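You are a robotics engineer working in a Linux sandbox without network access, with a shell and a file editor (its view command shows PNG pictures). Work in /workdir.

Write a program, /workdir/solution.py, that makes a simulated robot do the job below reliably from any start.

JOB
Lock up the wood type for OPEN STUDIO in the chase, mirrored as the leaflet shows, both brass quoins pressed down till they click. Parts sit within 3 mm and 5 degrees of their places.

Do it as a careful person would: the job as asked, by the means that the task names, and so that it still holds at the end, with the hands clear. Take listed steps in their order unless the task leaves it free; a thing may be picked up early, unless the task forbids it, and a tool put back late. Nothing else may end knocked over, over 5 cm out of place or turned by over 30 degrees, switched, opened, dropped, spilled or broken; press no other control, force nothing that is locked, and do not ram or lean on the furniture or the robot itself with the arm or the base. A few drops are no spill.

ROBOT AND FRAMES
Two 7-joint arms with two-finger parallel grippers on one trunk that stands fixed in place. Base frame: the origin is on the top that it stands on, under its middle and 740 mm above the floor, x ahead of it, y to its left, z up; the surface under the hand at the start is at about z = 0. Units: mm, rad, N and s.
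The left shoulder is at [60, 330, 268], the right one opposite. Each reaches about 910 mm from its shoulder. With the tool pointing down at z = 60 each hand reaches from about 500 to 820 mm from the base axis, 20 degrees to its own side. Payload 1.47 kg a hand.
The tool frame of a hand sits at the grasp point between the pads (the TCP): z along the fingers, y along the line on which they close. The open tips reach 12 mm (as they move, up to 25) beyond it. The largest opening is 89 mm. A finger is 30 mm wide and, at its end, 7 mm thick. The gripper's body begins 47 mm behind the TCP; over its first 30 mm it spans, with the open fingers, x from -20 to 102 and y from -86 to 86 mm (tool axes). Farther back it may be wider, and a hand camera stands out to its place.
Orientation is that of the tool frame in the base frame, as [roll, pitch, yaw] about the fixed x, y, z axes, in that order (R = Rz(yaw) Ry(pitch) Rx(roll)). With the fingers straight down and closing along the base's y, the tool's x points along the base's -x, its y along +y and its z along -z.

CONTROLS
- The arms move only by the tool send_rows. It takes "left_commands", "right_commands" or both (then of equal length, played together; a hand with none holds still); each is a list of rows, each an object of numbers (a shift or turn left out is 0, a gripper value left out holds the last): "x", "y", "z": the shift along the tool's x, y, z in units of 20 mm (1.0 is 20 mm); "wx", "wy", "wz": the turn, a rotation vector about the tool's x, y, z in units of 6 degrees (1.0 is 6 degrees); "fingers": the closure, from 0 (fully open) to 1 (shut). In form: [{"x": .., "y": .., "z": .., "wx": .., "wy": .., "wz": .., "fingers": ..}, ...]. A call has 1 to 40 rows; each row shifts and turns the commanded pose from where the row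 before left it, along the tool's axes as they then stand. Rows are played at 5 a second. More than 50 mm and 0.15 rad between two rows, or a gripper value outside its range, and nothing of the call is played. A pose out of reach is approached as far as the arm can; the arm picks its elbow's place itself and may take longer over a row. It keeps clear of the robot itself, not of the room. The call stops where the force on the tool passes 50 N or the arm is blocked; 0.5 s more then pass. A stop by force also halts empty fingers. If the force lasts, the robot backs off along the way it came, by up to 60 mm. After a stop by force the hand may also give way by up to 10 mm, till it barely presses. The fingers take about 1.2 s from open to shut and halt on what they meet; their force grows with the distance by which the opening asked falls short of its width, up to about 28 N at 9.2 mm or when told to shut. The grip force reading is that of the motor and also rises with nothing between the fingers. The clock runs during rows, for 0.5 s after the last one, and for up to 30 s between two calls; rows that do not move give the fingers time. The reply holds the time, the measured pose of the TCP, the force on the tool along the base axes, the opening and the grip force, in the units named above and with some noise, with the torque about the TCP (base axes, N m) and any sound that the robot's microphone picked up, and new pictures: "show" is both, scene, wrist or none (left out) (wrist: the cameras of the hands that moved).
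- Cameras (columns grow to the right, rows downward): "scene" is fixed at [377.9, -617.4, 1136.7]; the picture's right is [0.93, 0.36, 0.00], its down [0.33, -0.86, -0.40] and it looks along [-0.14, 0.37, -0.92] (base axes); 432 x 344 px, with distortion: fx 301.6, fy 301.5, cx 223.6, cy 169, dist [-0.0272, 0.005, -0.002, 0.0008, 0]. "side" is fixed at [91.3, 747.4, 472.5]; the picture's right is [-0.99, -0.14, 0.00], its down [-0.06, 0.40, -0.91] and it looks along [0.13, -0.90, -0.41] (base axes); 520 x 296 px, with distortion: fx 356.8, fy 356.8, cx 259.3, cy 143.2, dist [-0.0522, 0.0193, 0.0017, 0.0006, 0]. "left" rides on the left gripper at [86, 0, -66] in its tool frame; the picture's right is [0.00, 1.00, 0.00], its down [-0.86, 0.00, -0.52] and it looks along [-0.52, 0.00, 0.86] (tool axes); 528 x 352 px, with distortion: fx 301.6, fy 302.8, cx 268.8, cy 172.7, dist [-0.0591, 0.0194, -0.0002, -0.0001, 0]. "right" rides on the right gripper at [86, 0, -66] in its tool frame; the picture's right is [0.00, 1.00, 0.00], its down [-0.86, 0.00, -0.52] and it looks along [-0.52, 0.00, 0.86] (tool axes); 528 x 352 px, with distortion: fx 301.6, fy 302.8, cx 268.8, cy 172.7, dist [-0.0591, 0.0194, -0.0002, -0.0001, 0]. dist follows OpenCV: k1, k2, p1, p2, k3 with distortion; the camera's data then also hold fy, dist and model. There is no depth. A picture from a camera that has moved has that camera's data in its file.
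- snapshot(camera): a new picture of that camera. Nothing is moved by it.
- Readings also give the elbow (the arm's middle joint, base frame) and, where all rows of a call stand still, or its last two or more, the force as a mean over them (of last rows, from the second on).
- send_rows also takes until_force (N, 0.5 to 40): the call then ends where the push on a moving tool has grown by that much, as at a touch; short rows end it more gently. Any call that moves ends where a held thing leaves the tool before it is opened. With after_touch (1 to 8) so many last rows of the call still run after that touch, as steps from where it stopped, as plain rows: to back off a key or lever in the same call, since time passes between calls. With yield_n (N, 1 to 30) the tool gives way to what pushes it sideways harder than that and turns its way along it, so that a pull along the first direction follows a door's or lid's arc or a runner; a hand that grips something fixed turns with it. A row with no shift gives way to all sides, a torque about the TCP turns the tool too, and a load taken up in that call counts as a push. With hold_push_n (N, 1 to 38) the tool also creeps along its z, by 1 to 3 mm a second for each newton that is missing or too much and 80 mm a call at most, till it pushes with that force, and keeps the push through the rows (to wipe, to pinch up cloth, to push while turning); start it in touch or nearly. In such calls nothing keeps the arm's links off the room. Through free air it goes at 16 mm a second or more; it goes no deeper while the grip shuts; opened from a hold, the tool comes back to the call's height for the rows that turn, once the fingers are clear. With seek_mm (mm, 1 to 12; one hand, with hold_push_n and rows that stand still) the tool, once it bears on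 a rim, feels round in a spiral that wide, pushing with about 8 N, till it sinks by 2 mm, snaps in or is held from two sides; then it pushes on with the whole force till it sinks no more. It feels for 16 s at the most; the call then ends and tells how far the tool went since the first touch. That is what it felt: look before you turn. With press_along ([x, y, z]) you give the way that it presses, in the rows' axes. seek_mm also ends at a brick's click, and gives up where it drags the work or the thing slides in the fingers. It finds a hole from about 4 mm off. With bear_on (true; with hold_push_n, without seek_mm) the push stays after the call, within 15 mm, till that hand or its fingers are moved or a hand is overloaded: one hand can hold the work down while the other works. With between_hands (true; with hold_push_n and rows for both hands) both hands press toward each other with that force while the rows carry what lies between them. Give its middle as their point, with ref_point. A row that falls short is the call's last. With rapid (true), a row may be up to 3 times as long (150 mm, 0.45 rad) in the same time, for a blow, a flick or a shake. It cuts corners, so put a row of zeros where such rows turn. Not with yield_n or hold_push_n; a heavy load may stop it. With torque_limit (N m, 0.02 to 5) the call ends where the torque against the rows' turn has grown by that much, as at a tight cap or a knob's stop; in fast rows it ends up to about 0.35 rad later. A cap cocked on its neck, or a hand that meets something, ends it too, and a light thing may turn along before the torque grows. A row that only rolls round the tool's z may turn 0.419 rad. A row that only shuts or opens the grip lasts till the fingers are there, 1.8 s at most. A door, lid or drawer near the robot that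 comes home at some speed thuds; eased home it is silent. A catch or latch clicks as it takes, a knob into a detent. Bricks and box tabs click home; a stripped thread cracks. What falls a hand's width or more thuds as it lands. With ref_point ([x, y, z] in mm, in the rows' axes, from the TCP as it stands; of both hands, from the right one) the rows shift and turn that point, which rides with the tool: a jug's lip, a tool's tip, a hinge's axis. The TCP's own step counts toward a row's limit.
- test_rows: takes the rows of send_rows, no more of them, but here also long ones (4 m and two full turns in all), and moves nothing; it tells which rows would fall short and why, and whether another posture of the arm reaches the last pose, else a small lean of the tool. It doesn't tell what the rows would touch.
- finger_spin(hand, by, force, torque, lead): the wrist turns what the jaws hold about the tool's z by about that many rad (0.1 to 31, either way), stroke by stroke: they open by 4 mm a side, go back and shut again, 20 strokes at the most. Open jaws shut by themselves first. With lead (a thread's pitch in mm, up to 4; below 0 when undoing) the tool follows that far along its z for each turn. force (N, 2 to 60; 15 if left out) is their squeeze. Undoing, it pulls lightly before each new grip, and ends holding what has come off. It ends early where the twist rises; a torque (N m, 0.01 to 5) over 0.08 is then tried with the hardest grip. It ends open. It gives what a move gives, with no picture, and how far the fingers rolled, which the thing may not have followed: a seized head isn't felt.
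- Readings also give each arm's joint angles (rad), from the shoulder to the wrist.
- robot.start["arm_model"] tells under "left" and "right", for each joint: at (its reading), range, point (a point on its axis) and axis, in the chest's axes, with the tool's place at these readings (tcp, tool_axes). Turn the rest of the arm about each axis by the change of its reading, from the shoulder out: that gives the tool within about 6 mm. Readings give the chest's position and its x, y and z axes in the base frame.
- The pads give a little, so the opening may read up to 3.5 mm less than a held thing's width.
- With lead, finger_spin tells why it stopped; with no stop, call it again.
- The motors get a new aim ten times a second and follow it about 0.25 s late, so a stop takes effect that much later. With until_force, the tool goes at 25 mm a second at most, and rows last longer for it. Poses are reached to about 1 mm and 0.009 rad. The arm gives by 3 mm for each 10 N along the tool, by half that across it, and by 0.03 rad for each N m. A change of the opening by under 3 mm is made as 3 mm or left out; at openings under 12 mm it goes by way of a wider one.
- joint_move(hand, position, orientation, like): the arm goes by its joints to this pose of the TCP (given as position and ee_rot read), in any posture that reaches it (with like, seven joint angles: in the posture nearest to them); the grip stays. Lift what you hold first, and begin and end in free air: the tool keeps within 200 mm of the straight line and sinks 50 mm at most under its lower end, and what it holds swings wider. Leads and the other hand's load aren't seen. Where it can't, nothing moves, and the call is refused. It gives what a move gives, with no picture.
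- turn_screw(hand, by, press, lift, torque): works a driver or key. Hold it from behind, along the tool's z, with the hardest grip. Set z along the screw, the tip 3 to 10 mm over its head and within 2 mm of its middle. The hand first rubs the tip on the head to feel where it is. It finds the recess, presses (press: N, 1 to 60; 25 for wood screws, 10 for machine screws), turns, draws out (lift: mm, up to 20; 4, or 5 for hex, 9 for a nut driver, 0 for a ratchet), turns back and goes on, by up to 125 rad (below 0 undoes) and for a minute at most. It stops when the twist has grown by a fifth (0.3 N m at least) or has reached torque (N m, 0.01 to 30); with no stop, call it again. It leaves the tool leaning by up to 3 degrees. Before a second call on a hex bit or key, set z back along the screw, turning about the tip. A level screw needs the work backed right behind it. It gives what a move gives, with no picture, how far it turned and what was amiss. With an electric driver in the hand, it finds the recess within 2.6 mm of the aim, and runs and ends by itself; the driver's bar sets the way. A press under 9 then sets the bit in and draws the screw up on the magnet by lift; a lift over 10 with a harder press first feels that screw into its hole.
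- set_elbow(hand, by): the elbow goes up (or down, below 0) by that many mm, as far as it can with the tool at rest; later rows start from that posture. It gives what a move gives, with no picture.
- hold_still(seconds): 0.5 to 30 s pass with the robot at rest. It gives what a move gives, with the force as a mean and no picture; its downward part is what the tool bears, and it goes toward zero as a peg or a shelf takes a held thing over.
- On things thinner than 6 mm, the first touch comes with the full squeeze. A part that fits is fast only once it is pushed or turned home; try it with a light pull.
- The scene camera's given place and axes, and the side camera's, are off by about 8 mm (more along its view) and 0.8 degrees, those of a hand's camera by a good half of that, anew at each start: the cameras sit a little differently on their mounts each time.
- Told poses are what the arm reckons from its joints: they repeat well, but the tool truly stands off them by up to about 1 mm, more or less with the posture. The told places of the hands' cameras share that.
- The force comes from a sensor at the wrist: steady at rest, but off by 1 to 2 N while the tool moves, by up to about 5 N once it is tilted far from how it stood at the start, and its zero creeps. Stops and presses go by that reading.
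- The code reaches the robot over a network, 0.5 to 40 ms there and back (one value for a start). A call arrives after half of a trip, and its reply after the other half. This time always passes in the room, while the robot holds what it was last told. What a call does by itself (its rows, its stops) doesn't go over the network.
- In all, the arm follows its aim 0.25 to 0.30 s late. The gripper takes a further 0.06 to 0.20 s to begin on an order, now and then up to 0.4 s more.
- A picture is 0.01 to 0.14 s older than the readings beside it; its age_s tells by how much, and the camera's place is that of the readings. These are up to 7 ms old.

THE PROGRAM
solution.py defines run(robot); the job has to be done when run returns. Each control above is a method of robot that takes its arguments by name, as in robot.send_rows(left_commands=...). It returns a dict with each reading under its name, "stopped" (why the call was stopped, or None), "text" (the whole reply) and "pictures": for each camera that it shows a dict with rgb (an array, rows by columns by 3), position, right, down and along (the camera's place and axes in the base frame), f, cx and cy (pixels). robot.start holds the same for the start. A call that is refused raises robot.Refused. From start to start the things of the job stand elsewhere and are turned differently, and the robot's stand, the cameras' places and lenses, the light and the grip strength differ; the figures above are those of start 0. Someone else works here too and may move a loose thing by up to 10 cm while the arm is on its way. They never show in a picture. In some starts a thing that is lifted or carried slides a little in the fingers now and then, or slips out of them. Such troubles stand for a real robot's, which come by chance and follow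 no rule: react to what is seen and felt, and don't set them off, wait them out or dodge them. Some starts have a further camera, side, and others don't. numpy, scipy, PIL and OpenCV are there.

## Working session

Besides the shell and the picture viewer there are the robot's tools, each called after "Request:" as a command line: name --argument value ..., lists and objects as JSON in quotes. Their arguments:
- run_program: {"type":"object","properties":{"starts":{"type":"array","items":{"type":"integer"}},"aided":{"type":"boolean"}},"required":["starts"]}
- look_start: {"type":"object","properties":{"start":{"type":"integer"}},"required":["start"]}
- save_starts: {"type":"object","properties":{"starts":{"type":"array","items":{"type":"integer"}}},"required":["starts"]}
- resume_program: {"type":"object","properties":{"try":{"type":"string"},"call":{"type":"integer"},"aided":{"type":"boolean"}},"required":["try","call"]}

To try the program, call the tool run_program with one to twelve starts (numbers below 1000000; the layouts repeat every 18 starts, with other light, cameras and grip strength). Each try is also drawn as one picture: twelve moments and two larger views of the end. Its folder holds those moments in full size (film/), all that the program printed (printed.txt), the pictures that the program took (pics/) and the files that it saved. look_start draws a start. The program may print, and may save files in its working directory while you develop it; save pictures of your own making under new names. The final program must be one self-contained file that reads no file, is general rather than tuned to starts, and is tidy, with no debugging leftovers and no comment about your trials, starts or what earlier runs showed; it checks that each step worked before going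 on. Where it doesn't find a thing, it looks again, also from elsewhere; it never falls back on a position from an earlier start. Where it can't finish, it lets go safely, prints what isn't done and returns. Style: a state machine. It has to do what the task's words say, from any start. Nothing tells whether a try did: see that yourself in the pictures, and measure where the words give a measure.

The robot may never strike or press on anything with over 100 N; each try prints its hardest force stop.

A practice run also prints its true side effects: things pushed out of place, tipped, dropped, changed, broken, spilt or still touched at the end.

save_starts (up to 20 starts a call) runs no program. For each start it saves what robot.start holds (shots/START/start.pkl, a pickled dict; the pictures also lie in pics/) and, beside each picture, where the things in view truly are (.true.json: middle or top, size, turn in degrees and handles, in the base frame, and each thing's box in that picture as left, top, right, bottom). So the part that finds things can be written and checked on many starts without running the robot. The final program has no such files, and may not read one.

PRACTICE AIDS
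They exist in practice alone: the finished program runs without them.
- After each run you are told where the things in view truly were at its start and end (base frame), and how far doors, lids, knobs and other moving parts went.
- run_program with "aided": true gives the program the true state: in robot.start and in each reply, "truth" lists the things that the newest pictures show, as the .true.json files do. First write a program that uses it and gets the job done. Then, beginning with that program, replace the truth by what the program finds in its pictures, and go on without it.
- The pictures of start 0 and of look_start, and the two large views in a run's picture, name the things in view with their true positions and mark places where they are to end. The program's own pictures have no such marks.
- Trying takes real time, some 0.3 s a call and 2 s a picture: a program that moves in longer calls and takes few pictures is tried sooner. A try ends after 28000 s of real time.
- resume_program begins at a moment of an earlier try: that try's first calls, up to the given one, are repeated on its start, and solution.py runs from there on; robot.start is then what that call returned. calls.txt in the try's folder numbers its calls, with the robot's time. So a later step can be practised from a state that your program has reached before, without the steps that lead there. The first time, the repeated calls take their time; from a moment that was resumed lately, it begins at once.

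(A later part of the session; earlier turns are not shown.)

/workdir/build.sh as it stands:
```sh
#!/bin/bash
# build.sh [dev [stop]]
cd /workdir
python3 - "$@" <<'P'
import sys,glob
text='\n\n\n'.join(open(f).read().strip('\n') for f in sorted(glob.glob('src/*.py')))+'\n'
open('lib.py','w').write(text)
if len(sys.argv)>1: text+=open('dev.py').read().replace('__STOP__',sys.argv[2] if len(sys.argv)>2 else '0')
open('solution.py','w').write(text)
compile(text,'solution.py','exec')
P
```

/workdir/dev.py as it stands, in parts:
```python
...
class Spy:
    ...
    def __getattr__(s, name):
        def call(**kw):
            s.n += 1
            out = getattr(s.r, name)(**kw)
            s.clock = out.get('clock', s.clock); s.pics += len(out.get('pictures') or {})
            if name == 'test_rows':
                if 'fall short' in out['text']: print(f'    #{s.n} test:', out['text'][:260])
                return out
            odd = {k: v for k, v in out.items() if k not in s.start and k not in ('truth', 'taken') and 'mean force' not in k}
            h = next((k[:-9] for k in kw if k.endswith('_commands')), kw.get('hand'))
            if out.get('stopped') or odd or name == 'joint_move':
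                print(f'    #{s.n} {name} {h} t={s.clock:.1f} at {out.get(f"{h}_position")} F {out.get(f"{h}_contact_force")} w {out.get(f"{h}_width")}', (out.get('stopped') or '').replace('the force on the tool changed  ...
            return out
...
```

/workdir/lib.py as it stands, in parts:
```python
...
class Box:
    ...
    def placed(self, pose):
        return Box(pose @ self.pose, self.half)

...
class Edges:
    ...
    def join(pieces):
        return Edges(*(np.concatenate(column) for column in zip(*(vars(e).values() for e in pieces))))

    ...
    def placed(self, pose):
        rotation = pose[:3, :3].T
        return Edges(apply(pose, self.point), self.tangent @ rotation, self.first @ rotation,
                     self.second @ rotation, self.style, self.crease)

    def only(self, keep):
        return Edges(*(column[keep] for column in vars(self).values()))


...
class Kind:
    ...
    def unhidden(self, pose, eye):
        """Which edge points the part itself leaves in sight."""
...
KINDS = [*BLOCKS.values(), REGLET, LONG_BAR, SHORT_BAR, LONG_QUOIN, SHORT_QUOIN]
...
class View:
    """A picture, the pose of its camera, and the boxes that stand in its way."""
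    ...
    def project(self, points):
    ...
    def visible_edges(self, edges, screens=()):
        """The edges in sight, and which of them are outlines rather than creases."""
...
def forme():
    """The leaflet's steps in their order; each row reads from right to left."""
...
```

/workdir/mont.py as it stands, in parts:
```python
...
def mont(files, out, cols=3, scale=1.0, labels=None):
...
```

```bash
cd /workdir && cat src/h_job.py
```

```text
# ------------------------------------------------------------------------------------ the job

class State(Enum):
    LOCATE, CALIBRATE, CHOOSE, SEARCH, APPROACH, PICK, SET_ASIDE, HAND_OVER, SET_IN, PUSH_HOME, \
        INSERT, PRESS, INSPECT, RECOVER, GIVE_UP, FINISH, DONE = range(17)


SNUG, TOLERANCE, TURN_TOLERANCE = 1.3, 3.0, 5.0
TRIES_PER_PART, PUSHES_PER_PART, SEARCH_LOOKS = 14, 5, 45


class Job:
    """The state machine: each state is the method of its name and returns the next state."""

    def __init__(self, robot):
        self.robot = robot
        self.hands = [Hand(robot, 'left'), Hand(robot, 'right')]
        self.bench = Bench(self.hands)
        self.planner = Planner(self.bench, self.hands)
        self.hand = self.hands[0]       # the one at work
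        self.slot = self.part = self.grasp = None
        self.calibrated = False
        self.looks = self.troubles = 0
        self.visited = []

    def run(self):
        state = State.LOCATE
        while state is not State.DONE:
            try:
                state = getattr(self, state.name.lower())()
            except (Trouble, self.robot.Refused) as trouble:
                print(f'{state.name}: {trouble}')
                self.troubles += 1
                if state in (State.GIVE_UP, State.FINISH):
                    state = State(state.value + 1)
                else:
                    state = State.RECOVER if self.troubles < 60 else State.GIVE_UP

    # -------------------------------------------------------------------------------- moving about

    def rise(self, hand):
        """Lifts the hand and its load straight up out of whatever it is among."""
        points = hand_points(round(hand.width), False)
        if hand.load:
            points = np.r_[points, hand.load.box.corners()]
        lack = TRAVEL_FLOOR + 12 - apply(hand.target, points)[:, 2].min()
        if lack > 3:
            first = moved(hand.target, min(lack, 8) * Z)
            if not hand.follow(line(hand.target, first, 4) + line(first, moved(hand.target, lack * Z), 15)):
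                raise Trouble(f'the {hand.name} hand could not rise: {hand.reply["stopped"]}')

    def travel(self, hand, goal, then=None, **options):
        """Takes the hand through free air to the goal, if it can go on from there to the pose `then`."""
        self.rise(hand)
        path = self.planner.route(hand, goal)
        if path is None or not hand.would_reach(path + ([] if then is None else line(goal, then, ROW_SHIFT))):
            self.planner.barred.append((hand, goal if then is None else then))
            raise Trouble(f'the {hand.name} hand finds no way to {np.round(goal[:3, 3])}')
        if not hand.follow(path + [goal] * ('show' in options), None if hand.load else OPEN, **options):
            raise Trouble(f'the {hand.name} hand stopped on its way: {hand.reply["stopped"] or "out of reach"}')

    def park(self, hand):
        if not hand.parked:
            bearing = 65 * hand.side
            spot = hand.shoulder * (1, 1, 0) + 330 * direction(bearing) + 230 * Z
            wind = np.clip(hand.joints[6], -120, 120)
            self.travel(hand, shift(*spot) @ pointing(bearing + 180 - wind))
            hand.straighten()
            hand.parked = True

    def use(self, hand):
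        """Makes this hand the one at work, with the other out of its way."""
        self.park(self.planner.other(hand))
        self.hand = hand
        return hand

    def look(self, hand, pose):
        self.travel(self.use(hand), pose, show='wrist')
        return self.see(hand)

    def see(self, hand, focus=None):
        """Takes a picture and learns from it what it can."""
        view = hand.picture()
        if self.calibrated:
            if hand.load:
                self.measure_load(hand, view)
                view.screens.append(Box(hand.pose @ hand.load.pose, hand.load.box.half + 1))
            self.bench.align(hand, view)
            self.bench.observe(view, focus)
        return view

    def measure_load(self, hand, view):
        """Finds how the held part sits between the fingers."""
        load, tool = hand.load, hand.pose
        spread = np.array([10, 0.7, 10, 0.01, 0.3, 0.01])
        changes = [np.eye(4)] + [shift(x, 0, z) @ turn(Y, angle) for z, x, angle in
                                 itertools.product((0, 4, 8), (0, 5, -5), (0, 12, -12, 28, -28))]
        best = Part(load.kind, load.pose)
        for change in changes:
            fit = match([view], load.kind, tool @ change @ load.pose, spread, (7, 5, 3, 2, 1.5, 1), axes=tool)
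            best = max(best, fit, key=lambda option: option.score)
            if best.score > SURE:
                break
        if best.score < UNLIKE:
            raise Trouble(f'the {load.kind.name} cannot be made out in the {hand.name} hand')
        hand.load = Part(load.kind, inverse(tool) @ best.pose, best.score, best.grain)

    def holds(self, hand):
        return hand.load is not None and abs(hand.width + 1.5 - hand.load.kind.extent(hand.load.pose)[1]) < 5

    def let_go(self, hand, wider):
        """Opens the jaws and returns the part where it was left."""
        load, hand.load = hand.load, None
        hand.grip(min(OPEN, load.kind.extent(load.pose)[1] + wider))
        return Part(load.kind, hand.pose @ load.pose, SURE, 1.0)

    # -------------------------------------------------------------------------------- states

    def locate(self):
        """Finds the chase and the leaflet, from other places if the first pictures don't show them."""
        bench, pictures = self.bench, self.robot.start['pictures']
        views = [hand.view_of(pictures[hand.name]) for hand in self.hands]
        fixed = [View(picture) for name, picture in pictures.items() if name in ('scene', 'side')]
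        elsewhere = [(hand, shift(x, hand.side * y, 340) @ pointing(-hand.side * yaw))
                     for x, y, yaw in ((360, 150, -15), (380, 420, 45), (300, 0, 0)) for hand in self.hands]
        while True:
            bench.chase = find_chase(views + fixed)
            bench.leaflet = None if bench.chase is None else find_leaflet(views, bench.chase)
            if bench.leaflet is not None:
                return State.CALIBRATE
            if not elsewhere:
                return State.GIVE_UP
            for hand in self.hands:
                hand.move(moved(hand.target, max(0, 340 - hand.target[2, 3]) * Z))
            views.append(self.look(*elsewhere.pop(0)))
            fixed = [View(self.robot.snapshot(camera='scene')['pictures']['scene'])]

    def calibrate(self):
        """Learns where each hand's camera truly sits by looking at the chase from several sides."""
        bench, views = self.bench, []
        middle = apply(bench.chase, CHASE_MIDDLE)
        far, near = sorted(self.hands, key=lambda hand: -np.linalg.norm(hand.shoulder - middle))
        self.park(near)
        for hand in far, near:
            self.use(hand).straighten()
            shots, result = [], None
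            while result is None:
                plan = self.planner.viewpoint(middle, (170, 140), [hand], [tool for _, tool in shots])
                if plan is None or len(shots) > 7:
                    raise Trouble(f'the {hand.name} camera does not make out the chase')
                shots.append((self.look(*plan), hand.told))
                result = calibrate(shots, bench.chase) if len(shots) > 3 else None
            hand.mount, chase = result
            if hand is far:
                bench.chase = chase
            hand.offset = apply(bench.chase, CHASE_MIDDLE) - apply(chase, CHASE_MIDDLE)
            for view, tool in shots:
                view.pose = moved(tool, hand.offset) @ hand.mount
                views.append(view)
        views_at_start = [Hand(self.robot, hand.name).view_of(self.robot.start['pictures'][hand.name]) for hand in self.hands]
        for hand, view in zip(self.hands, views_at_start):
            view.pose = view.pose @ inverse(CAMERA) @ hand.mount
        bench.leaflet = fit_pose(views + views_at_start, SHEET_EDGES, bench.leaflet, FLAT, (8, 5, 3, 2))[0]
        for view in views_at_start + views:
            bench.observe(view)
        self.calibrated = True
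        return State.CHOOSE

    def choose(self):
        """Takes up the first step of the leaflet that is not yet done."""
        for slot in self.bench.slots:
            self.slot = slot
            if slot.part is None:
                found = [part for part in self.bench.loose if part.kind is slot.kind]
                if not found:
                    return State.SEARCH
                self.part = min(found, key=lambda part: distance(part.pose, self.hand.pose))
                slot.tries, self.looks = slot.tries + 1, 0
                return State.APPROACH if slot.tries <= TRIES_PER_PART else State.GIVE_UP
            if slot.is_quoin and not slot.locked:
                slot.tries += 1
                return State.PRESS if slot.tries <= TRIES_PER_PART else State.GIVE_UP
            if not slot.is_quoin and self.way_home(slot) is not None:
                return State.PUSH_HOME
        return State.INSPECT

    def search(self):
        """Takes one more look for a part: at what was not made out, at table not yet seen, at doubtful parts."""
        bench = self.bench
        self.looks += 1
        if self.looks > SEARCH_LOOKS:
            return State.GIVE_UP
        survey = self.planner.survey_view()
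        leads = [lead for lead in bench.leads if all(np.linalg.norm(lead - old) > 30 for old in self.visited)]
        doubtful = [part for part in bench.loose if part.grain > 0.9]
        if survey and self.looks % 3 or survey and not leads:
            hand, pose, cells = survey
            bench.curiosity[cells] *= 0.2
            self.look(hand, pose)
        elif leads or doubtful:
            if leads:
                point = min(leads, key=lambda lead: np.linalg.norm(lead - self.hand.pose[:3, 3]))
                self.visited.append(point)
            else:
                part = min(doubtful, key=lambda part: part.score)
                point, part.grain = part.middle, 0.9
            plan = self.planner.viewpoint(point, (140, 200))
            if plan:
                self.look(*plan)
        else:
            bench.seen[:], bench.curiosity[:], self.visited = False, 1, []
            bench.fallen.add(self.slot.kind)
        return State.CHOOSE

    def approach(self):
        """Hovers over the part and looks whether it still lies as it was last seen."""
        part = self.part
        grasp = self.grasp = self.planner.grasp(self.slot, part)
        if grasp is None:
            plan = self.planner.viewpoint(part.middle, (140, 200))
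            if plan:
                self.look(*plan)
            raise Trouble(f'no way to take the {part.kind.name}')
        before, tool = part.pose, part.pose @ grasp.pose
        hand = self.use(grasp.hand)
        self.travel(hand, moved(tool, LOOK_HEIGHT * Z), tool, show='wrist')
        self.see(hand, focus=part)
        if part not in self.bench.loose or part.kind is not self.slot.kind:
            return State.CHOOSE
        part.pose = part.kind.nearest_alike(part.pose, before)
        if distance(part.pose, before) > 10 or angle_between(part.pose, before) > 10 \
                or self.planner.judge_grasp(grasp, part) is None:
            return State.CHOOSE
        return State.PICK

    def pick(self):
        hand, part, grasp = self.hand, self.part, self.grasp
        tool = part.pose @ grasp.pose
        above = moved(tool, max(25.0, part.box.bounds()[1][2] - part.box.bounds()[0][2]) * Z)
        if not hand.follow(line(hand.target, above, 20) + [above] * 2, grasp.opening) or hand.feel(tool, 6, slow=0):
            part.grain = 2.0
            raise Trouble(f'the fingers met something above the {part.kind.name}')
        hand.grip(0)
        hand.load = Part(part.kind, inverse(grasp.pose))
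        if not self.holds(hand):
            hand.load, part.grain = None, 2.0
            hand.grip(grasp.opening)
            raise Trouble(f'the jaws did not close on the {part.kind.name}')
        self.bench.loose.remove(part)
        self.rise(hand)
        if grasp.to_hand_over:
            return State.HAND_OVER
        if grasp.rest is not None:
            return State.SET_ASIDE
        return State.INSERT if self.slot.is_quoin else State.SET_IN

    def set_aside(self):
        """Leaves the held part on a free patch of table, turned over if the grasp was chosen for that."""
        hand, planner = self.hand, self.planner
        kind, present = hand.load.kind, levelled(hand.pose @ hand.load.pose)
        wanted = [] if self.grasp.rest is None else [[self.grasp.rest]]
        for rests in wanted + [[present], kind.rests]:
            goal = planner.spot(hand, hand.load, rests, hand.pose)
            if goal is not None:
                break
        else:
            raise Trouble(f'no room to put the {kind.name} down')
        tool = goal @ inverse(hand.load.pose)
        self.travel(hand, moved(tool, (TRAVEL_FLOOR + 14) * Z), tool, show='wrist')
        self.see(hand)
        tool = goal @ inverse(hand.load.pose)
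        if planner.room(hand, tool, hand.width) < -1.5 or \
                clearance(kind.box.placed(goal).surface(6), self.bench.obstacles()[1:]) < 8:
            raise Trouble(f'the {kind.name} cannot go down there')
        hand.move(moved(tool, 26 * Z), 15)
        if hand.feel(moved(tool, -1.5 * Z), 3.5) and hand.pose[2, 3] > tool[2, 3] + 4:
            self.planner.barred.append((hand, tool))
            raise Trouble(f'the {kind.name} met something on its way down')
        part = self.let_go(hand, 14)
        part.pose = shift(*part.middle[:2], goal[2, 3]) @ frame(goal[:3, :3])
        self.bench.loose.append(part)
        self.bench.fallen.add(kind)
        self.rise(hand)
        return State.CHOOSE

    def hand_over(self):
        """Stands the reglet on edge by passing it to the other hand, each hand leaning half of the way."""
        giver, planner = self.hand, self.planner
        taker = planner.other(giver)
        plan = planner.meeting(giver, self.slot)
        if plan is None:
            raise Trouble('the hands find no place to meet')
        pose, grasp = plan
        give = pose @ inverse(giver.load.pose)
        self.travel(giver, give, show='wrist')
        self.see(giver)
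        pose = giver.pose @ giver.load.pose
        try:
            self.travel(taker, pose @ grasp.pose @ shift(z=-60), pose @ grasp.pose, show='wrist')
        except Trouble:
            planner.barred.append((giver, give))
            raise
        fit = match([taker.picture()], REGLET, pose, np.array([3, 3, 3, 0.02, 0.02, 0.02]), (6, 4, 3, 2, 1.5, 1),
                    planner.body_of(giver, giver.pose, giver.width + 2))
        giver.read(taker.reply)
        if fit.score < UNLIKE or not self.holds(giver):
            raise Trouble('the reglet is not where the other hand should hold it')
        tool = fit.pose @ grasp.pose
        taker.move(tool @ shift(z=-25), 8, opening=grasp.width + 24)
        if taker.feel(tool, 6, slow=0):
            raise Trouble('the hands touched as they met')
        taker.grip(0)
        taker.load = Part(REGLET, inverse(grasp.pose))
        if not self.holds(taker):
            taker.load = None
            taker.grip(grasp.width + 24)
            raise Trouble('the reglet was not taken over')
        self.let_go(giver, 24)
        self.hand, self.grasp = taker, grasp
        giver.move(giver.target @ shift(z=-70), 20)
        self.use(taker)
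        return State.SET_IN

    def set_in(self):
        """Lets the held part go near its slot, slid up against its neighbour."""
        hand, slot, bench = self.hand, self.slot, self.bench
        goal = self.planner.set_down(hand, slot)
        if goal is not None:
            tool = goal @ inverse(hand.load.pose)
            self.travel(hand, moved(tool, (bench.place_of(slot)[2, 3] + 38 - goal[2, 3]) * Z), tool, show='wrist')
            bench.check_forme(self.see(hand))
            goal = self.planner.set_down(hand, slot)
        if goal is None:
            print(f'the {slot.kind.name} cannot go in as it is held')
            return State.SET_ASIDE
        tool = goal @ inverse(hand.load.pose)
        if distance(tool * (1, 1, 1, 1), hand.pose) > 55:
            return State.SET_IN
        hand.move(moved(tool, (bench.place_of(slot)[2, 3] + 27 - goal[2, 3]) * Z), 10)
        if hand.feel(tool, 5, slow=3, step=1) and (hand.pose[2, 3] > tool[2, 3] + 2.5 or not self.holds(hand)):
            raise Trouble(f'the {slot.kind.name} met something on its way down')
        along = bench.outward(slot.along)
        if slot.kind.stuff == 'wood':
            way = (bench.place_of(slot) - goal)[:3, 3] @ along + 1.0
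            hand.feel(moved(hand.target, way * along), 3, slow=way, step=0.4)
        slot.part, slot.pushes = self.let_go(hand, RELEASE), 0
        height = bench.place_of(slot)[2, 3]
        slot.part.pose = shift(*slot.part.middle[:2], height) @ frame(goal[:3, :3])
        return State.PUSH_HOME

    def way_home(self, slot):
        """The direction in which the slot's part has yet to be pushed and how far, or None."""
        offset, angle = self.bench.error(slot)
        if slot.pushes >= PUSHES_PER_PART:
            return None
        for way in (slot.along, slot.toward) if slot.kind.stuff == 'dark' else (slot.toward, slot.along):
            if -offset @ way > SNUG + 0.3 * slot.pushes:
                return self.bench.outward(way), -offset @ way
        if angle > 2.5:
            return self.bench.outward(slot.toward), max(0.0, -offset @ slot.toward)
        return None

    def push_home(self):
        """Pushes the part with one fingertip till it bears on its neighbour, and looks how it stands."""
        slot, bench = self.slot, self.bench
        plan = self.way_home(slot)
        if plan is None:
            return State.CHOOSE
        way, travel = plan
        slot.pushes += 1
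        pushed = slot.part
        for later in bench.slots[bench.slots.index(slot) + 1:]:
            if later.part and later.part.box.gap(pushed.middle - way * (abs(way @ pushed.kind.extent(pushed.pose)) / 2 + 6)) < 1:
                pushed = later.part
        plan = self.planner.rake([self.hand], pushed, way, travel) or self.planner.rake(self.hands, pushed, way, travel)
        if plan is None:
            raise Trouble(f'no room to push the {slot.kind.name} home')
        hand, tool = self.use(plan[0]), plan[1]
        top = TRAVEL_FLOOR + 12 - apply(tool, hand_points(round(OPEN), False))[:, 2].min()
        self.travel(hand, moved(tool, top * Z), tool)
        hand.move(moved(tool, (top - 11) * Z), 6)
        if hand.feel(tool, 5, slow=0):
            raise Trouble(f'the finger met something behind the {slot.kind.name}')
        begin = hand.pose[:3, 3]
        hand.feel(moved(tool, (travel + 4.5) * way), 4, slow=4.5, step=0.5)
        pushed.pose = moved(pushed.pose, np.clip((hand.pose[:3, 3] - begin) @ way - 2.5, 0, travel) * way)
        clear = moved(hand.target, -1.5 * way)
        lifted = moved(clear, 25 * Z)
        end = moved(lifted, 75 * Z + (slot.part.middle - lifted[:3, 3]) * (1, 1, 0))
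        hand.follow([clear, clear] + line(clear, lifted, 13) + line(lifted, end, 40) + [end], show='wrist')
        bench.check_forme(self.see(hand), slot)
        return State.CHOOSE

    def insert(self):
        """Lowers the quoin between its lugs, trying a little to either side where it catches."""
        hand, slot, bench = self.hand, self.slot, self.bench
        place = slot.kind.nearest_alike(bench.place_of(slot), self.grasp_goal())
        tool = place @ inverse(hand.load.pose)
        self.travel(hand, moved(tool, 38 * Z), moved(tool, 5 * Z), show='wrist')
        bench.check_forme(self.see(hand))
        tool = place @ inverse(hand.load.pose)
        tips = apply(tool, hand_points(round(hand.width), True))[:, 2].min() - STONE_HEIGHT
        lift = max(1.0, LONG_BAR.size[2] + 1.5 - tips)
        if lift > 10 or tool[2, 2] > -0.97:
            print(f'the {slot.kind.name} cannot go in as it is held')
            return State.SET_ASIDE
        for along, toward in (0, 0), (0.7, 0), (-0.7, 0), (1.4, 0), (-1.4, 0), (0, -1.2), (0, 1.2), (2.1, 0), (-2.1, 0):
            there = moved(tool, bench.outward(along * slot.along + toward * slot.toward))
            hand.move(moved(there, 21 * Z), 8)
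            hand.feel(moved(there, lift * Z), 4, slow=21, step=0.8)
            if not self.holds(hand):
                raise Trouble(f'the {slot.kind.name} left the fingers')
            depth = hand.pose[2, 3] - tool[2, 3]
            print('quoin', along, toward, depth, lift, hand.reply['text'])
            if depth < WALL_HEIGHT - 3:
                slot.part = self.let_go(hand, RELEASE)
                self.rise(hand)
                return State.PRESS
            hand.move(moved(hand.target, (21 - depth) * Z), 5)
        raise Trouble(f'the {slot.kind.name} does not go between its lugs')

    def grasp_goal(self):
        """Of the two ways round that the held part fits its slot, the easier one for the arm."""
        hand, place = self.hand, self.bench.place_of(self.slot)
        options = [place @ same for same in self.slot.kind.alike]
        return options[int(np.argmin(self.planner.effort(hand, [pose @ inverse(hand.load.pose) for pose in options])))]

    def press(self):
        """Presses the quoin down with the shut fingertips till it clicks."""
        hand, slot, bench = self.hand, self.slot, self.bench
        place, toward = bench.place_of(slot), bench.outward(slot.toward)
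        tools = [tool_at(place[:3, 3] + slot.kind.size[2] / 2 * Z, side * toward, -Z, 2) for side in (1, -1)]
        tool = tools[int(np.argmin(self.planner.effort(hand, tools)))]
        if distance(hand.target, tool) > 45:
            self.travel(hand, moved(tool, 25 * Z), tool)
        hand.grip(0)
        hand.move(moved(tool, 16 * Z), 6)
        hand.feel(moved(tool, -14 * Z), 36, slow=30, step=0.8)
        print('press', hand.pose[2, 3] - tool[2, 3], {k: v for k, v in hand.reply.items() if k not in ('truth', 'pictures')})
        slot.locked = 'click' in hand.reply['text']
        slot.part.pose = slot.kind.nearest_alike(place, slot.part.pose)
        hand.move(moved(tool, 30 * Z), 10)
        self.travel(hand, moved(tool, LOOK_HEIGHT * Z), show='wrist')
        bench.check_forme(self.see(hand), slot)
        return State.CHOOSE

    def inspect(self):
        plan = self.planner.viewpoint(apply(self.bench.chase, CHASE_MIDDLE), (150, 190))
        self.bench.check_forme(self.look(*plan))
        return State.FINISH

    def recover(self):
        """Gets the hands clear after a mishap and takes note of a part that has left them."""
        for hand in self.hands:
            hand.follow([hand.target])
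            if hand.load and not self.holds(hand):
                part = Part(hand.load.kind, hand.pose @ hand.load.pose)
                hand.load = None
                self.bench.fallen.add(part.kind)
                self.bench.lose(part)
        holder = next((hand for hand in self.hands if hand.load), None)
        for hand in self.hands:
            if holder and hand is not holder and not hand.parked:
                hand.move(hand.target @ shift(z=-50), 20)
            self.rise(hand)
        if not self.calibrated:
            return State.LOCATE if self.bench.leaflet is None else State.CALIBRATE
        if holder:
            self.use(holder)
            self.slot.tries += 1
            self.grasp.rest = None
            return State.SET_ASIDE
        return State.CHOOSE

    def give_up(self):
        for hand in self.hands:
            if hand.load:
                self.use(hand)
                self.set_aside()
        return State.FINISH

    def finish(self):
        for slot in self.bench.slots:
            if slot.part is None:
                print(f'not done: the {slot.kind.name} is not in the chase')
                continue
            offset, angle = self.bench.error(slot)
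            if np.linalg.norm(offset) > TOLERANCE or angle > TURN_TOLERANCE:
                print(f'not done: the {slot.kind.name} is {np.linalg.norm(offset):.1f} mm and {angle:.0f} degrees off')
            if slot.is_quoin and not slot.locked:
                print(f'not done: the {slot.kind.name} has not clicked')
        self.park(self.hand)
        return State.DONE


def run(robot):
    Job(robot).run()
```

Request:
run_program --starts '[0]' --aided true

```text
start 0: the program ran to its end; ended at 146 s after 77 calls; force stops 0; side effects: none; picture: runs/007_start0/film.png
truly, at the start (base frame, mm): star block middle [388.0, 36.0, 12.0], turned -61.0 degrees; letter o block middle [114.0, -471.0, 12.0], turned -114.0 degrees; letter p block middle [94.0, 73.0, 12.0], turned 96.0 degrees; letter e block middle [203.0, -475.0, 12.0], turned 10.0 degrees; letter n block middle [349.0, 113.0, 12.0], turned 5.0 degrees; star block middle [588.0, -457.0, 12.0], turned -83.0 degrees; letter s block middle [215.0, -227.0, 12.0], turned 127.0 degrees; letter t block middle [156.0, -57.0, 12.0], turned -99.0 degrees; letter u block middle [173.0, -648.0, 12.0], turned -59.0 degrees; letter d block middle [314.0, 38.0, 12.0], turned -50.0 degrees; letter i block middle [449.0, -446.0, 12.0], turned -60.0 degrees; letter o block middle [483.0, 210.0, 12.0], turned 146.0 degrees; thin reglet middle [178.0, 248.0, 6.0], turned -13.0 degrees; long spacing bar middle [279.0, -486.0, 9.0], turned -82.0 degrees; short spacing bar middle [486.0, 70.0, 9.0], turned 94.0 degrees; short quoin middle [380.0, -603.0, 8.0], turned -53.0 degrees
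truly, at the end (base frame, mm): star block middle [419.0, -256.0, 32.0], turned -90.0 degrees; letter o block middle [418.0, -229.0, 32.0], turned -91.0 degrees; letter p block middle [94.0, 73.0, 12.0], turned 96.0 degrees; letter e block middle [203.0, -475.0, 12.0], turned 10.0 degrees; letter n block middle [349.0, 113.0, 12.0], turned 5.0 degrees; star block middle [588.0, -457.0, 12.0], turned -83.0 degrees; letter s block middle [215.0, -227.0, 12.0], turned 127.0 degrees; letter t block middle [156.0, -57.0, 12.0], turned -99.0 degrees; letter u block middle [173.0, -648.0, 12.0], turned -59.0 degrees; letter d block middle [314.0, 38.0, 12.0], turned -50.0 degrees; letter i block middle [449.0, -446.0, 12.0], turned -60.0 degrees; letter o block middle [483.0, 210.0, 12.0], turned 146.0 degrees; thin reglet middle [178.0, 248.0, 6.0], turned -13.0 degrees; long spacing bar middle [279.0, -486.0, 9.0], turned -82.0 degrees; short spacing bar middle [486.0, 70.0, 9.0], turned 94.0 degrees; short quoin middle [380.0, -603.0, 8.0], turned -53.0 degrees
[-0.2, 0.3, 0.2] w 66.0  {"right joints allow a turn about the tool's z of": [5.061, -2.443]}
    #61 send_rows right t=114.8 at [173.5, -570.2, 31.4] F [0.3, 0.1, 0.3] w 50.0  {"right joints allow a turn about the tool's z of": [5.061, -2.443]}
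    #62 send_rows right t=116.5 at [173.0, -569.8, 89.1] F [0.2, 0.4, -0.4] w 50.0  {"right joints allow a turn about the tool's z of": [5.411, -2.443]}
#62 t=116 SET_IN O [right]
    #64 send_rows right t=120.3 at [407.2, -227.4, 90.3] F [0.0, 0.2, -0.4] w 50.0  {"right joints allow a turn about the tool's z of": [4.363, -1.745]}
  in hand O moved [-0.  -0.1  0.9] turned [-0.1 -0.3  0.2] score 0.80 w 50.0
    #65 send_rows right t=122.1 at [407.2, -224.6, 78.3] F [0.0, 0.1, -0.6] w 50.0  {"right joints allow a turn about the tool's z of": [4.363, -1.745]}
    #66 send_rows right t=124.2 at [407.2, -225.7, 52.6] F [0.2, 0.2, -0.2] w 50.0  {"right joints allow a turn about the tool's z of": [4.189, -1.745]}
    #67 send_rows right t=126.5 at [407.1, -228.1, 52.7] F [-0.1, 0.3, -0.3] w 50.0  {"right joints allow a turn about the tool's z of": [4.363, -1.745]}
    #68 send_rows right t=127.7 at [407.5, -228.9, 52.7] F [-0.2, 0.2, -0.2] w 56.0  {"right joints allow a turn about the tool's z of": [4.363, -1.745]}
#68 t=128 PUSH_HOME O [right]
    #69 send_rows right t=129.0 at [407.5, -228.3, 79.6] F [0.2, -0.2, -0.1] w 56.0  {"right joints allow a turn about the tool's z of": [4.363, -1.745]}
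    #71 send_rows right t=132.7 at [200.2, -627.9, 228.9] F [0.0, -0.1, -0.2] w 88.8  {"right joints allow a turn about the tool's z of": [5.411, -2.967]}
    #73 send_rows left t=138.4 at [414.9, -231.4, 83.4] F [-0.3, 0.0, 0.2] w 88.8  {"left joints allow a turn about the tool's z of": [3.142, -4.014]}
    #74 send_rows left t=139.3 at [417.7, -231.6, 75.0] F [-0.3, -0.2, 0.4] w 88.8  {"left joints allow a turn about the tool's z of": [3.142, -4.014]}
    #75 send_rows left t=141.1 at [417.2, -231.6, 50.7] F [-0.3, -0.1, 0.2] w 88.8  {"left joints allow a turn about the tool's z of": [3.142, -4.014]}
    #76 send_rows left t=144.1 at [432.1, -232.1, 50.6] F [-3.1, -0.2, 0.6] w 88.8  {"left joints allow a turn about the tool's z of": [3.142, -4.014]}
    #77 send_rows left t=146.0 at [418.9, -231.2, 150.8] F [-0.3, 0.0, 0.2] w 88.8  {"left joints allow a turn about the tool's z of": [3.142, -3.316]}
  forme star(-0.0,0.2,0.2|0.78) O(-0.5,-0.3,0.8|0.87) off [-0.2 -0.2 -0. ]
END calls 77 pics 16 clock 146 wall 83 cpu 12 troubles 0
```

```bash
cd /workdir && sed -i "s/and 'mean force' not in k}/and 'mean force' not in k and 'joints allow' not in k}/" dev.py && grep -v "joints allow" runs/007_start0/printed.txt | cut -c1-300; grep -c . runs/007_start0/calls.txt; grep "joints allow" runs/007_start0/printed.txt | grep -v "send_rows.*w [0-9.]*  {" | cut -c1-250
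```

```text
#0 t=0 LOCATE  [left]
#0 t=0 CALIBRATE  [left]
    #13 joint_move left t=23.4 at [197.7, 626.6, 228.4] F [-0.1, 0.0, 0.1] w 88.8  
  chase [ 369.4 -170.7   20. ] -0.31 leaflet [ 547.3 -110. ] -0.6
  mount [-0.6 -4.   7.1] [-0.5  0.1  0. ] offset [0. 0. 0.]
  mount [ 1.7 -2.1  1.5] [-0.1  0.3  0.4] offset [-1.1  0.4  0. ]
  loose star(388,36):0.92 short bar(486,69):0.89 D(314,38):0.88 N(350,112):0.89 O(484,208):0.88 U(173,-649):0.90 short quoin(379,-607):0.90 long bar(275,-487):0.87 E(205,-476):0.86 O(110,-472):0.81 S(214,-227):0.85 T(156,-57):0.90 long quoin(209,58):0.92 I(446,-448):0.77 leads [[651, -110], [657, -7
#21 t=36 APPROACH star [right]
  star at [387.8  35.7  11.5] up [ 0. -0.  1.] score 0.91 right w50.0 o66.0 lean 0 rest False q [ 22.  13.  28. 120.  -8.  49. -65.] -> PICK
#23 t=42 PICK star [right]
#27 t=50 SET_IN star [right]
  in hand star moved [-0.7 -0.1  1.2] turned [-0.1  1.1  0.2] score 0.68 w 50.0
#33 t=59 PUSH_HOME star [right]
  forme star(0.1,0.3,0.1|0.84) off [-0.3 -0.1 -0. ]
#42 t=80 APPROACH O [left]
  O at [ 112.2 -471.7   11.5] up [-0.  0.  1.] score 0.88 right w30.0 o46.0 lean 22 rest True q [-52. -44.  -1. 168. -11.  75. -23.] -> PICK
#46 t=88 PICK O [right]
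#50 t=96 SET_ASIDE O [right]
  in hand O moved [-0.4 -0.   0.4] turned [-0.  -0.9  0.3] score 0.74 w 30.0
#56 t=105 APPROACH O [right]
  O at [ 169.9 -570.8   11.5] up [-0. -0.  1.] score 0.86 right w50.0 o66.0 lean 0 rest False q [-47. -36. -19. 164. -14.  51. -74.] -> PICK
#58 t=109 PICK O [right]
#62 t=116 SET_IN O [right]
  in hand O moved [-0.  -0.1  0.9] turned [-0.1 -0.3  0.2] score 0.80 w 50.0
#68 t=128 PUSH_HOME O [right]
  forme star(-0.0,0.2,0.2|0.78) O(-0.5,-0.3,0.8|0.87) off [-0.2 -0.2 -0. ]
END calls 77 pics 16 clock 146 wall 83 cpu 12 troubles 0
77
    #54 send_rows right t=102.6 at [174.6, -578.2, 32.4] F [0.1, 0.0, 0.5] w 30.0 stopped in row 12 (right hand): TOUCH {"right joints allow a turn about the tool's z of": [2.967, -2.967], 'stopped in row 12 (right hand)': "the force on the tool chan
```

View /workdir/runs/007_start0/film.png

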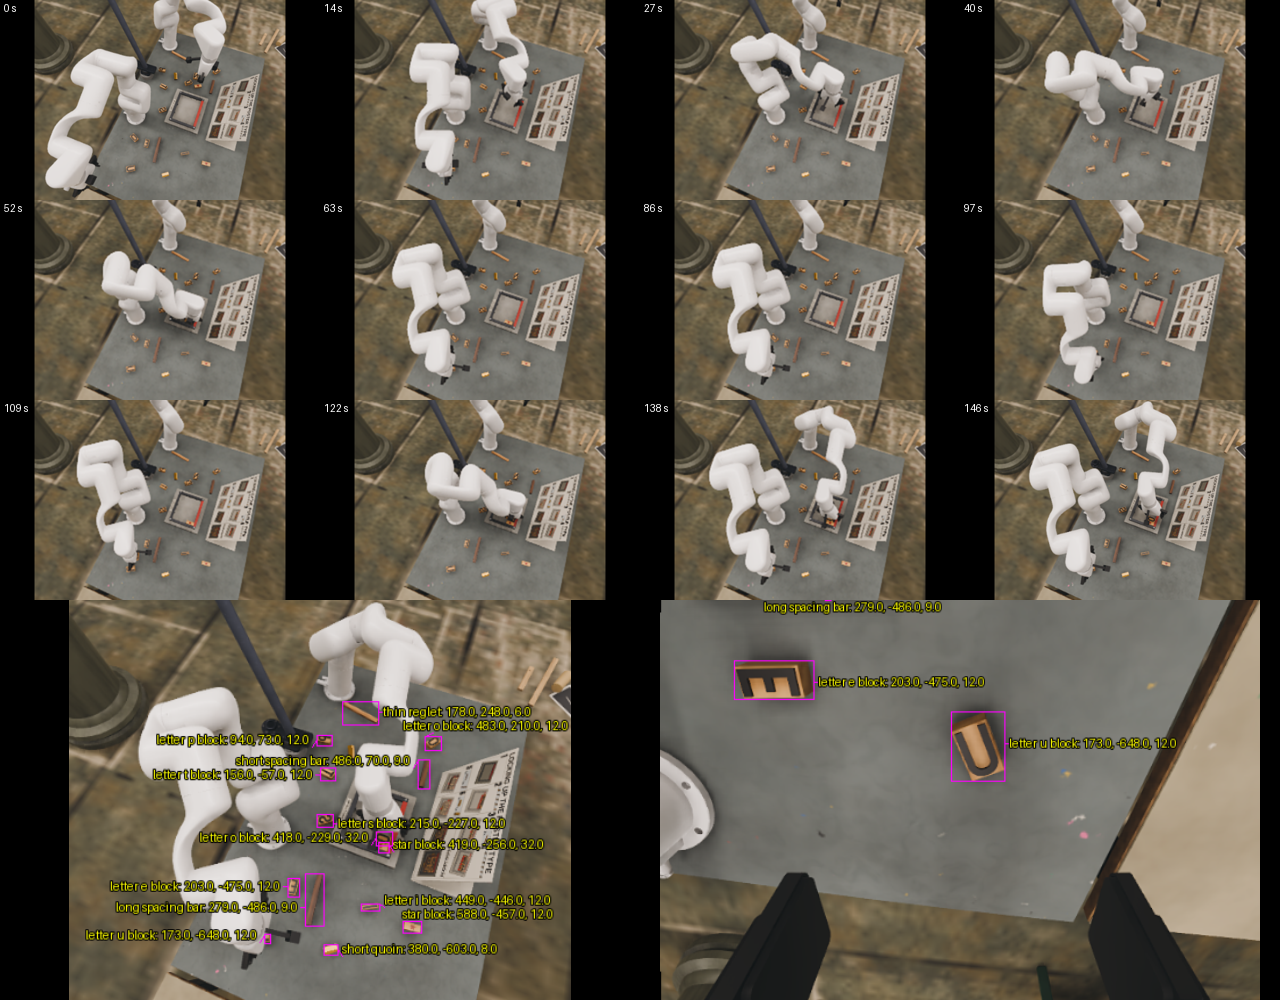

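```bash
cd /workdir && sed -i "s/and 'joints allow' not in k}/and 'joints allow' not in k and 'stopped in' not in k}/" dev.py && ./build.sh dev 0
```

```text
(no output)
```

Request:
run_program --starts '[0]' --aided true

```text
start 0: the program ran to its end; ended at 385 s after 371 calls; force stops 0; side effects: type is still touched; picture: runs/008_start0/film.png
truly, at the start (base frame, mm): star block middle [388.0, 36.0, 12.0], turned -61.0 degrees; letter o block middle [114.0, -471.0, 12.0], turned -114.0 degrees; letter p block middle [94.0, 73.0, 12.0], turned 96.0 degrees; letter e block middle [203.0, -475.0, 12.0], turned 10.0 degrees; letter n block middle [349.0, 113.0, 12.0], turned 5.0 degrees; star block middle [588.0, -457.0, 12.0], turned -83.0 degrees; letter s block middle [215.0, -227.0, 12.0], turned 127.0 degrees; letter t block middle [156.0, -57.0, 12.0], turned -99.0 degrees; letter u block middle [173.0, -648.0, 12.0], turned -59.0 degrees; letter d block middle [314.0, 38.0, 12.0], turned -50.0 degrees; letter i block middle [449.0, -446.0, 12.0], turned -60.0 degrees; letter o block middle [483.0, 210.0, 12.0], turned 146.0 degrees; thin reglet middle [178.0, 248.0, 6.0], turned -13.0 degrees; long spacing bar middle [279.0, -486.0, 9.0], turned -82.0 degrees; short spacing bar middle [486.0, 70.0, 9.0], turned 94.0 degrees; short quoin middle [380.0, -603.0, 8.0], turned -53.0 degrees
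truly, at the end (base frame, mm): star block middle [419.0, -255.0, 32.0], turned -90.0 degrees; letter o block middle [201.0, -628.0, 210.0], turned -66.0 degrees; letter p block middle [94.0, 73.0, 12.0], turned 96.0 degrees; letter e block middle [203.0, -475.0, 12.0], turned 10.0 degrees; letter n block middle [349.0, 113.0, 12.0], turned 5.0 degrees; star block middle [588.0, -457.0, 12.0], turned -83.0 degrees; letter s block middle [215.0, -227.0, 12.0], turned 127.0 degrees; letter t block middle [156.0, -57.0, 12.0], turned -99.0 degrees; letter u block middle [173.0, -648.0, 12.0], turned -59.0 degrees; letter d block middle [314.0, 38.0, 12.0], turned -50.0 degrees; letter i block middle [449.0, -446.0, 12.0], turned -60.0 degrees; letter o block middle [483.0, 210.0, 12.0], turned 146.0 degrees; thin reglet middle [178.0, 248.0, 6.0], turned -13.0 degrees; long spacing bar middle [279.0, -486.0, 9.0], turned -82.0 degrees; short spacing bar middle [486.0, 70.0, 9.0], turned 94.0 degrees; short quoin middle [380.0, -603.0, 8.0], turned -53.0 degrees
DE O [right]
SET_ASIDE: no room to put the O down
#284 t=310 RECOVER O [right]
#289 t=314 SET_ASIDE O [right]
SET_ASIDE: no room to put the O down
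#289 t=314 RECOVER O [right]
#294 t=319 SET_ASIDE O [right]
SET_ASIDE: no room to put the O down
#294 t=319 RECOVER O [right]
#299 t=323 SET_ASIDE O [right]
SET_ASIDE: no room to put the O down
#299 t=323 RECOVER O [right]
#304 t=327 SET_ASIDE O [right]
SET_ASIDE: no room to put the O down
#304 t=327 RECOVER O [right]
#309 t=332 SET_ASIDE O [right]
SET_ASIDE: no room to put the O down
#309 t=332 RECOVER O [right]
#314 t=336 SET_ASIDE O [right]
SET_ASIDE: no room to put the O down
#314 t=336 RECOVER O [right]
#319 t=340 SET_ASIDE O [right]
SET_ASIDE: no room to put the O down
#319 t=340 RECOVER O [right]
#324 t=344 SET_ASIDE O [right]
SET_ASIDE: no room to put the O down
#324 t=344 RECOVER O [right]
#329 t=348 SET_ASIDE O [right]
SET_ASIDE: no room to put the O down
#329 t=348 RECOVER O [right]
#334 t=353 SET_ASIDE O [right]
SET_ASIDE: no room to put the O down
#334 t=353 RECOVER O [right]
#339 t=357 SET_ASIDE O [right]
SET_ASIDE: no room to put the O down
#339 t=357 RECOVER O [right]
#344 t=361 SET_ASIDE O [right]
SET_ASIDE: no room to put the O down
#344 t=361 RECOVER O [right]
#349 t=366 SET_ASIDE O [right]
SET_ASIDE: no room to put the O down
#349 t=366 RECOVER O [right]
#354 t=370 SET_ASIDE O [right]
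SET_ASIDE: no room to put the O down
#354 t=370 RECOVER O [right]
#359 t=374 SET_ASIDE O [right]
SET_ASIDE: no room to put the O down
#359 t=374 RECOVER O [right]
#364 t=378 SET_ASIDE O [right]
SET_ASIDE: no room to put the O down
#364 t=378 RECOVER O [right]
#369 t=383 SET_ASIDE O [right]
SET_ASIDE: no room to put the O down
#369 t=383 GIVE_UP O [right]
#369 t=383 SET_ASIDE O [right]
GIVE_UP: no room to put the O down
#369 t=383 FINISH O [right]
not done: the O is not in the chase
not done: the P is not in the chase
not done: the E is not in the chase
not done: the N is not in the chase
not done: the star is not in the chase
not done: the reglet is not in the chase
not done: the S is not in the chase
not done: the T is not in the chase
not done: the U is not in the chase
not done: the D is not in the chase
not done: the I is not in the chase
not done: the O is not in the chase
not done: the long bar is not in the chase
not done: the short bar is not in the chase
not done: the long quoin is not in the chase
not done: the short quoin is not in the chase
END calls 371 pics 17 clock 386 wall 283 cpu 57 troubles 61
```

```bash
cd /workdir && head -40 runs/008_start0/printed.txt | cut -c1-600; ls runs/008_start0 runs/008_start0/pics | head -50
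```

```text
#0 t=0 LOCATE  [left]
#0 t=0 CALIBRATE  [left]
    #13 joint_move left t=21.6 at [198.9, 628.6, 230.3] F [-0.1, -0.1, 0.0] w 88.8  
  chase [ 369.6 -170.8   20. ] -0.29 leaflet [ 547.3 -110. ] -0.6
  mount [-0.5 -3.9  7.2] [-0.5  0.1  0. ] offset [0. 0. 0.]
  mount [ 1.6 -2.1  1.4] [-0.1  0.3  0.2] offset [-0.9  0.2  0. ]
  loose star(388,36):0.93 short bar(486,69):0.89 D(314,38):0.88 N(350,112):0.89 O(483,208):0.88 U(172,-649):0.90 short quoin(379,-606):0.90 long bar(276,-487):0.86 E(204,-476):0.86 O(115,-471):0.90 I(448,-449):0.80 S(214,-227):0.85 T(156,-57):0.91 long quoin(208,58):0.92 leads [[652, -111], [655, -10], [106, 78], [578, -467], [660, -323], [637, -210]]
#21 t=34 APPROACH star [right]
  star at [387.9  35.7  11.5] up [-0. -0.  1.] score 0.91 right w50.0 o66.0 lean 0 rest False q [ 21.  13.  28. 120.  -8.  49. -64.] -> PICK
#23 t=40 PICK star [right]
PICK: the jaws did not close on the star
#27 t=47 RECOVER star [right]
#30 t=50 APPROACH star [right]
  star at [387.9  35.7  11.5] up [-0. -0.  1.] score 0.91 right w50.0 o66.0 lean 0 rest False q [ 21.  13.  29. 120.  -8.  49. -64.] -> CHOOSE
#34 t=52 APPROACH star [right]
  star at [445.   -1.   11.5] up [-0.  0.  1.] score 0.91 right w22.0 o33.0 lean 0 rest True q [ 26.  14.  15. 116.  -5.  50.  24.] -> PICK
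#36 t=57 PICK star [right]
#40 t=64 SET_ASIDE star [right]
  in hand star moved [-1.3  0.4  9.7] turned [-0.2 25.  -0.6] score 0.65 w 21.6
    #44 send_rows right t=69.2 at [423.1, 36.6, 40.7] F [-0.4, 0.0, 0.9] w 21.6 stopped in row 9 (right hand): TOUCH 
#46 t=72 APPROACH star [right]
  star at [414.1  32.5  11.5] up [0. 0. 1.] score 0.91 right w50.0 o66.0 lean 0 rest False q [ 41.  13.   6. 118.  -1.  49. 107.] -> PICK
#48 t=75 PICK star [right]
#52 t=84 SET_IN star [right]
  in hand star moved [-1.1 -0.1  0.3] turned [0.1 1.4 0.1] score 0.71 w 50.0
    #57 send_rows right t=91.9 at [407.4, -250.8, 52.2] F [0.1, 0.4, -0.3] w 50.0 stopped in row 8 (right hand): TOUCH 
#58 t=93 PUSH_HOME star [right]
    #62 joint_move right t=100.2 at [200.5, -629.2, 231.4] F [-0.1, 0.2, -0.1] w 88.8  
  forme star(0.1,0.3,0.1|0.82) off [-0.4 -0.4 -0. ]
#68 t=116 APPROACH O [left]
  O at [ 112.6 -470.8   11.5] up [0. 0. 1.] score 0.87 right w50.0 o66.0 lean 22 rest True q [-61. -48. -26. 169.  -6.  74.  41.] -> PICK
#72 t=124 PICK O [right]
#76 t=133 SET_ASIDE O [right]
  in hand O moved [-2.5  0.4  8.4] turned [-0.2 19.4  0.3] score 0.71 w 50.0
SET_ASIDE: the O cannot go down there
#78 t=135 RECOVER O [right]
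#84 t=140 SET_ASIDE O [right]
SET_ASIDE: no room to put the O down
#84 t=140 RECOVER O [right]
#89 t=145 SET_ASIDE O [right]
runs/008_start0:
calls.txt
film
film.png
log.pkl
pics
printed.txt
solution.py

runs/008_start0/pics:
000_left.json
000_left.png
000_right.json
000_right.png
000_scene.json
000_scene.png
000_side.json
000_side.png
004_left.json
004_left.png
006_left.json
006_left.png
009_left.json
009_left.png
011_left.json
011_left.png
018_right.json
018_right.png
021_right.json
021_right.png
023_right.json
023_right.png
026_right.json
026_right.png
029_right.json
029_right.png
042_right.json
042_right.png
044_right.json
044_right.png
052_right.json
052_right.png
060_right.json
060_right.png
068_right.json
068_right.png
086_left.json
086_left.png
091_right.json
091_right.png
```

```bash
cd /workdir && cat geo.py mont.py devtruth.py; cat > show.py <<'E'
"""show.py run idx... : overlays; idx = index in log (negative ok) or '#n' call number"""
import sys, glob, pickle, json, numpy as np, cv2
from lib import *
from geo import loadpic
from mont import mont
def load(run):
    d = glob.glob(f'runs/{int(run):03d}_*')[0]
    log = pickle.load(open(d + '/log.pkl', 'rb'))
    pics = sorted((f for f in glob.glob(d + '/pics/*.png') if not f.split('/')[-1].startswith('000') and ('left' in f.split('/')[-1] or 'right' in f.split('/')[-1])), key=lambda f: int(f.split('/')[-1].split('_')[0]))
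    return d, log, pics
KN = {k.name: k for k in KINDS}
def picture(f):
    j = json.load(open(f[:-4] + '.json')); j['rgb'] = cv2.imread(f)[..., ::-1].copy(); return j
def view_of(e, f):
    return View(picture(f), e['pose'])
def draw(img, v, kind, pose, col, s):
    e, o = v.visible_edges(kind.edges.placed(pose).only(kind.unhidden(pose, v.eye)))
    for p in v.project(e.point): cv2.circle(img, tuple(np.int32((p + .5) * s - .5)), 1, col, -1)
def overlay(e, f, after=None, s=2, plain=False):
    v = view_of(e, f); img = cv2.resize(picture(f)['rgb'], None, fx=s, fy=s, interpolation=cv2.INTER_CUBIC)
    if plain: return img
    a = after or e
    for n, p, sc, g in a['loose']: draw(img, v, KN[n], p, (0, 255, 0), s)
    for sl, x in zip(forme(), a['slots']):
        if x: draw(img, v, sl.kind, x[0], (0, 255, 255), s)
    if a['load']: draw(img, v, KN[a['load'][0]], e['tool'] @ a['load'][1], (255, 0, 255), s)
    return img
if __name__ == '__main__':
    d, log, pics = load(sys.argv[1]); args = sys.argv[2:]; plain = 'plain' in args; args = [a for a in args if a != 'plain']
    if not args:
        print(len(log), len(pics)); print(' '.join(f"{i}:#{e['n']}" for i, e in enumerate(log))); sys.exit()
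    ims, labels = [], []
    for a in args:
        i = next(k for k, e in enumerate(log) if e['n'] >= int(a[1:])) if a[0] == 'n' else int(a)
        f = log[i].get('file') or pics[i]
        ims.append(overlay(log[i], f, log[i].get('after'), plain=plain)); labels.append(f"{i} #{log[i]['n']} {f.split('/')[-1]}")
    mont(ims, 'v/show.png', 2 if len(ims) > 1 else 1, 1 if len(ims) < 3 else 0.75, labels)
E
python3 show.py 8
```

```text
import numpy as np, cv2, json, pickle
from scipy.spatial.transform import Rotation as Rot
def loadpic(path):
    d=json.load(open(path[:-4]+'.json'))
    d={k:(np.array(v) if isinstance(v,list) else v) for k,v in d.items()}
    d['rgb']=cv2.imread(path)[:,:,::-1].copy()
    return d
def KD(p):
    return np.array([[p['f'],0,p['cx']],[0,p.get('fy',p['f']),p['cy']],[0,0,1.]]),np.array(p.get('dist',[0]*5),float)
def ray(p,uv):
    K,D=KD(p)
    n=cv2.undistortPoints(np.array(uv,float).reshape(-1,1,2),K,D).reshape(-1,2)
    return n[:,:1]*p['right']+n[:,1:]*p['down']+p['along']
def onz(p,uv,z):
    r=ray(p,uv); t=(z-p['position'][2])/r[:,2]
    return p['position']+r*t[:,None]
def proj(p,X):
    K,D=KD(p)
    X=np.array(X,float).reshape(-1,3)-p['position']
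    c=X@np.array([p['right'],p['down'],p['along']]).T
    return cv2.projectPoints(c,np.zeros(3),np.zeros(3),K,D)[0].reshape(-1,2)
def tri(obs):
    A=np.zeros((3,3));b=np.zeros(3)
    for p,uv in obs:
        r=ray(p,uv)[0]; r/=np.linalg.norm(r); M=np.eye(3)-np.outer(r,r); A+=M;b+=M@p['position']
    return np.linalg.solve(A,b)
import sys, cv2, numpy as np
def mont(files, out, cols=3, scale=1.0, labels=None):
    ims=[cv2.imread(f) if isinstance(f,str) else f for f in files]
    ims=[cv2.resize(i,None,fx=scale,fy=scale,interpolation=cv2.INTER_CUBIC) for i in ims]
    h=max(i.shape[0] for i in ims); w=max(i.shape[1] for i in ims)
    rows=(len(ims)+cols-1)//cols
    M=np.zeros((rows*h,cols*w,3),np.uint8)
    for k,i in enumerate(ims):
        M[k//cols*h:k//cols*h+i.shape[0],k%cols*w:k%cols*w+i.shape[1]]=i
        t=labels[k] if labels else (files[k][-28:] if isinstance(files[k],str) else str(k))
        cv2.putText(M,t,(k%cols*w+3,k//cols*h+12),cv2.FONT_HERSHEY_SIMPLEX,0.4,(0,255,255),1)
    cv2.imwrite(out,M)
if __name__=='__main__':
    mont(sys.argv[4:],sys.argv[1],int(sys.argv[2]),float(sys.argv[3]))
def true_kind(name):
    if name.startswith('letter'): return BLOCKS[name.split()[1].upper()]
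    return {'star block':BLOCKS['star'],'thin reglet':REGLET,'long spacing bar':LONG_BAR,'short spacing bar':SHORT_BAR,'short quoin':SHORT_QUOIN,'long quoin':LONG_QUOIN}.get(name)
def draw(v,im,part,col=(0,255,0),sc=1):
    e,o=v.visible_edges(part.kind.edges.only(part.kind.unhidden(part.pose,v.eye)).placed(part.pose))
    for p in v.project(e.point): 
        q=np.int32(np.round((p+.5)*sc-.5)); im[max(q[1],0):q[1]+1,max(q[0],0):q[0]+1]=col
17 17
0:#4 1:#6 2:#8 3:#10 4:#15 5:#17 6:#19 7:#21 8:#23 9:#34 10:#36 11:#42 12:#48 13:#54 14:#68 15:#72 16:#78
```

```bash
cd /workdir && sed -i "s/ims.append(overlay(log\[i\], f, log\[i\].get('after'), plain=plain))/ims.append(np.ascontiguousarray(overlay(log[i], f, log[i].get('after'), plain=plain)[..., ::-1]))/" show.py && python3 show.py 8 8 9 11 16
```

```text
(no output)
```

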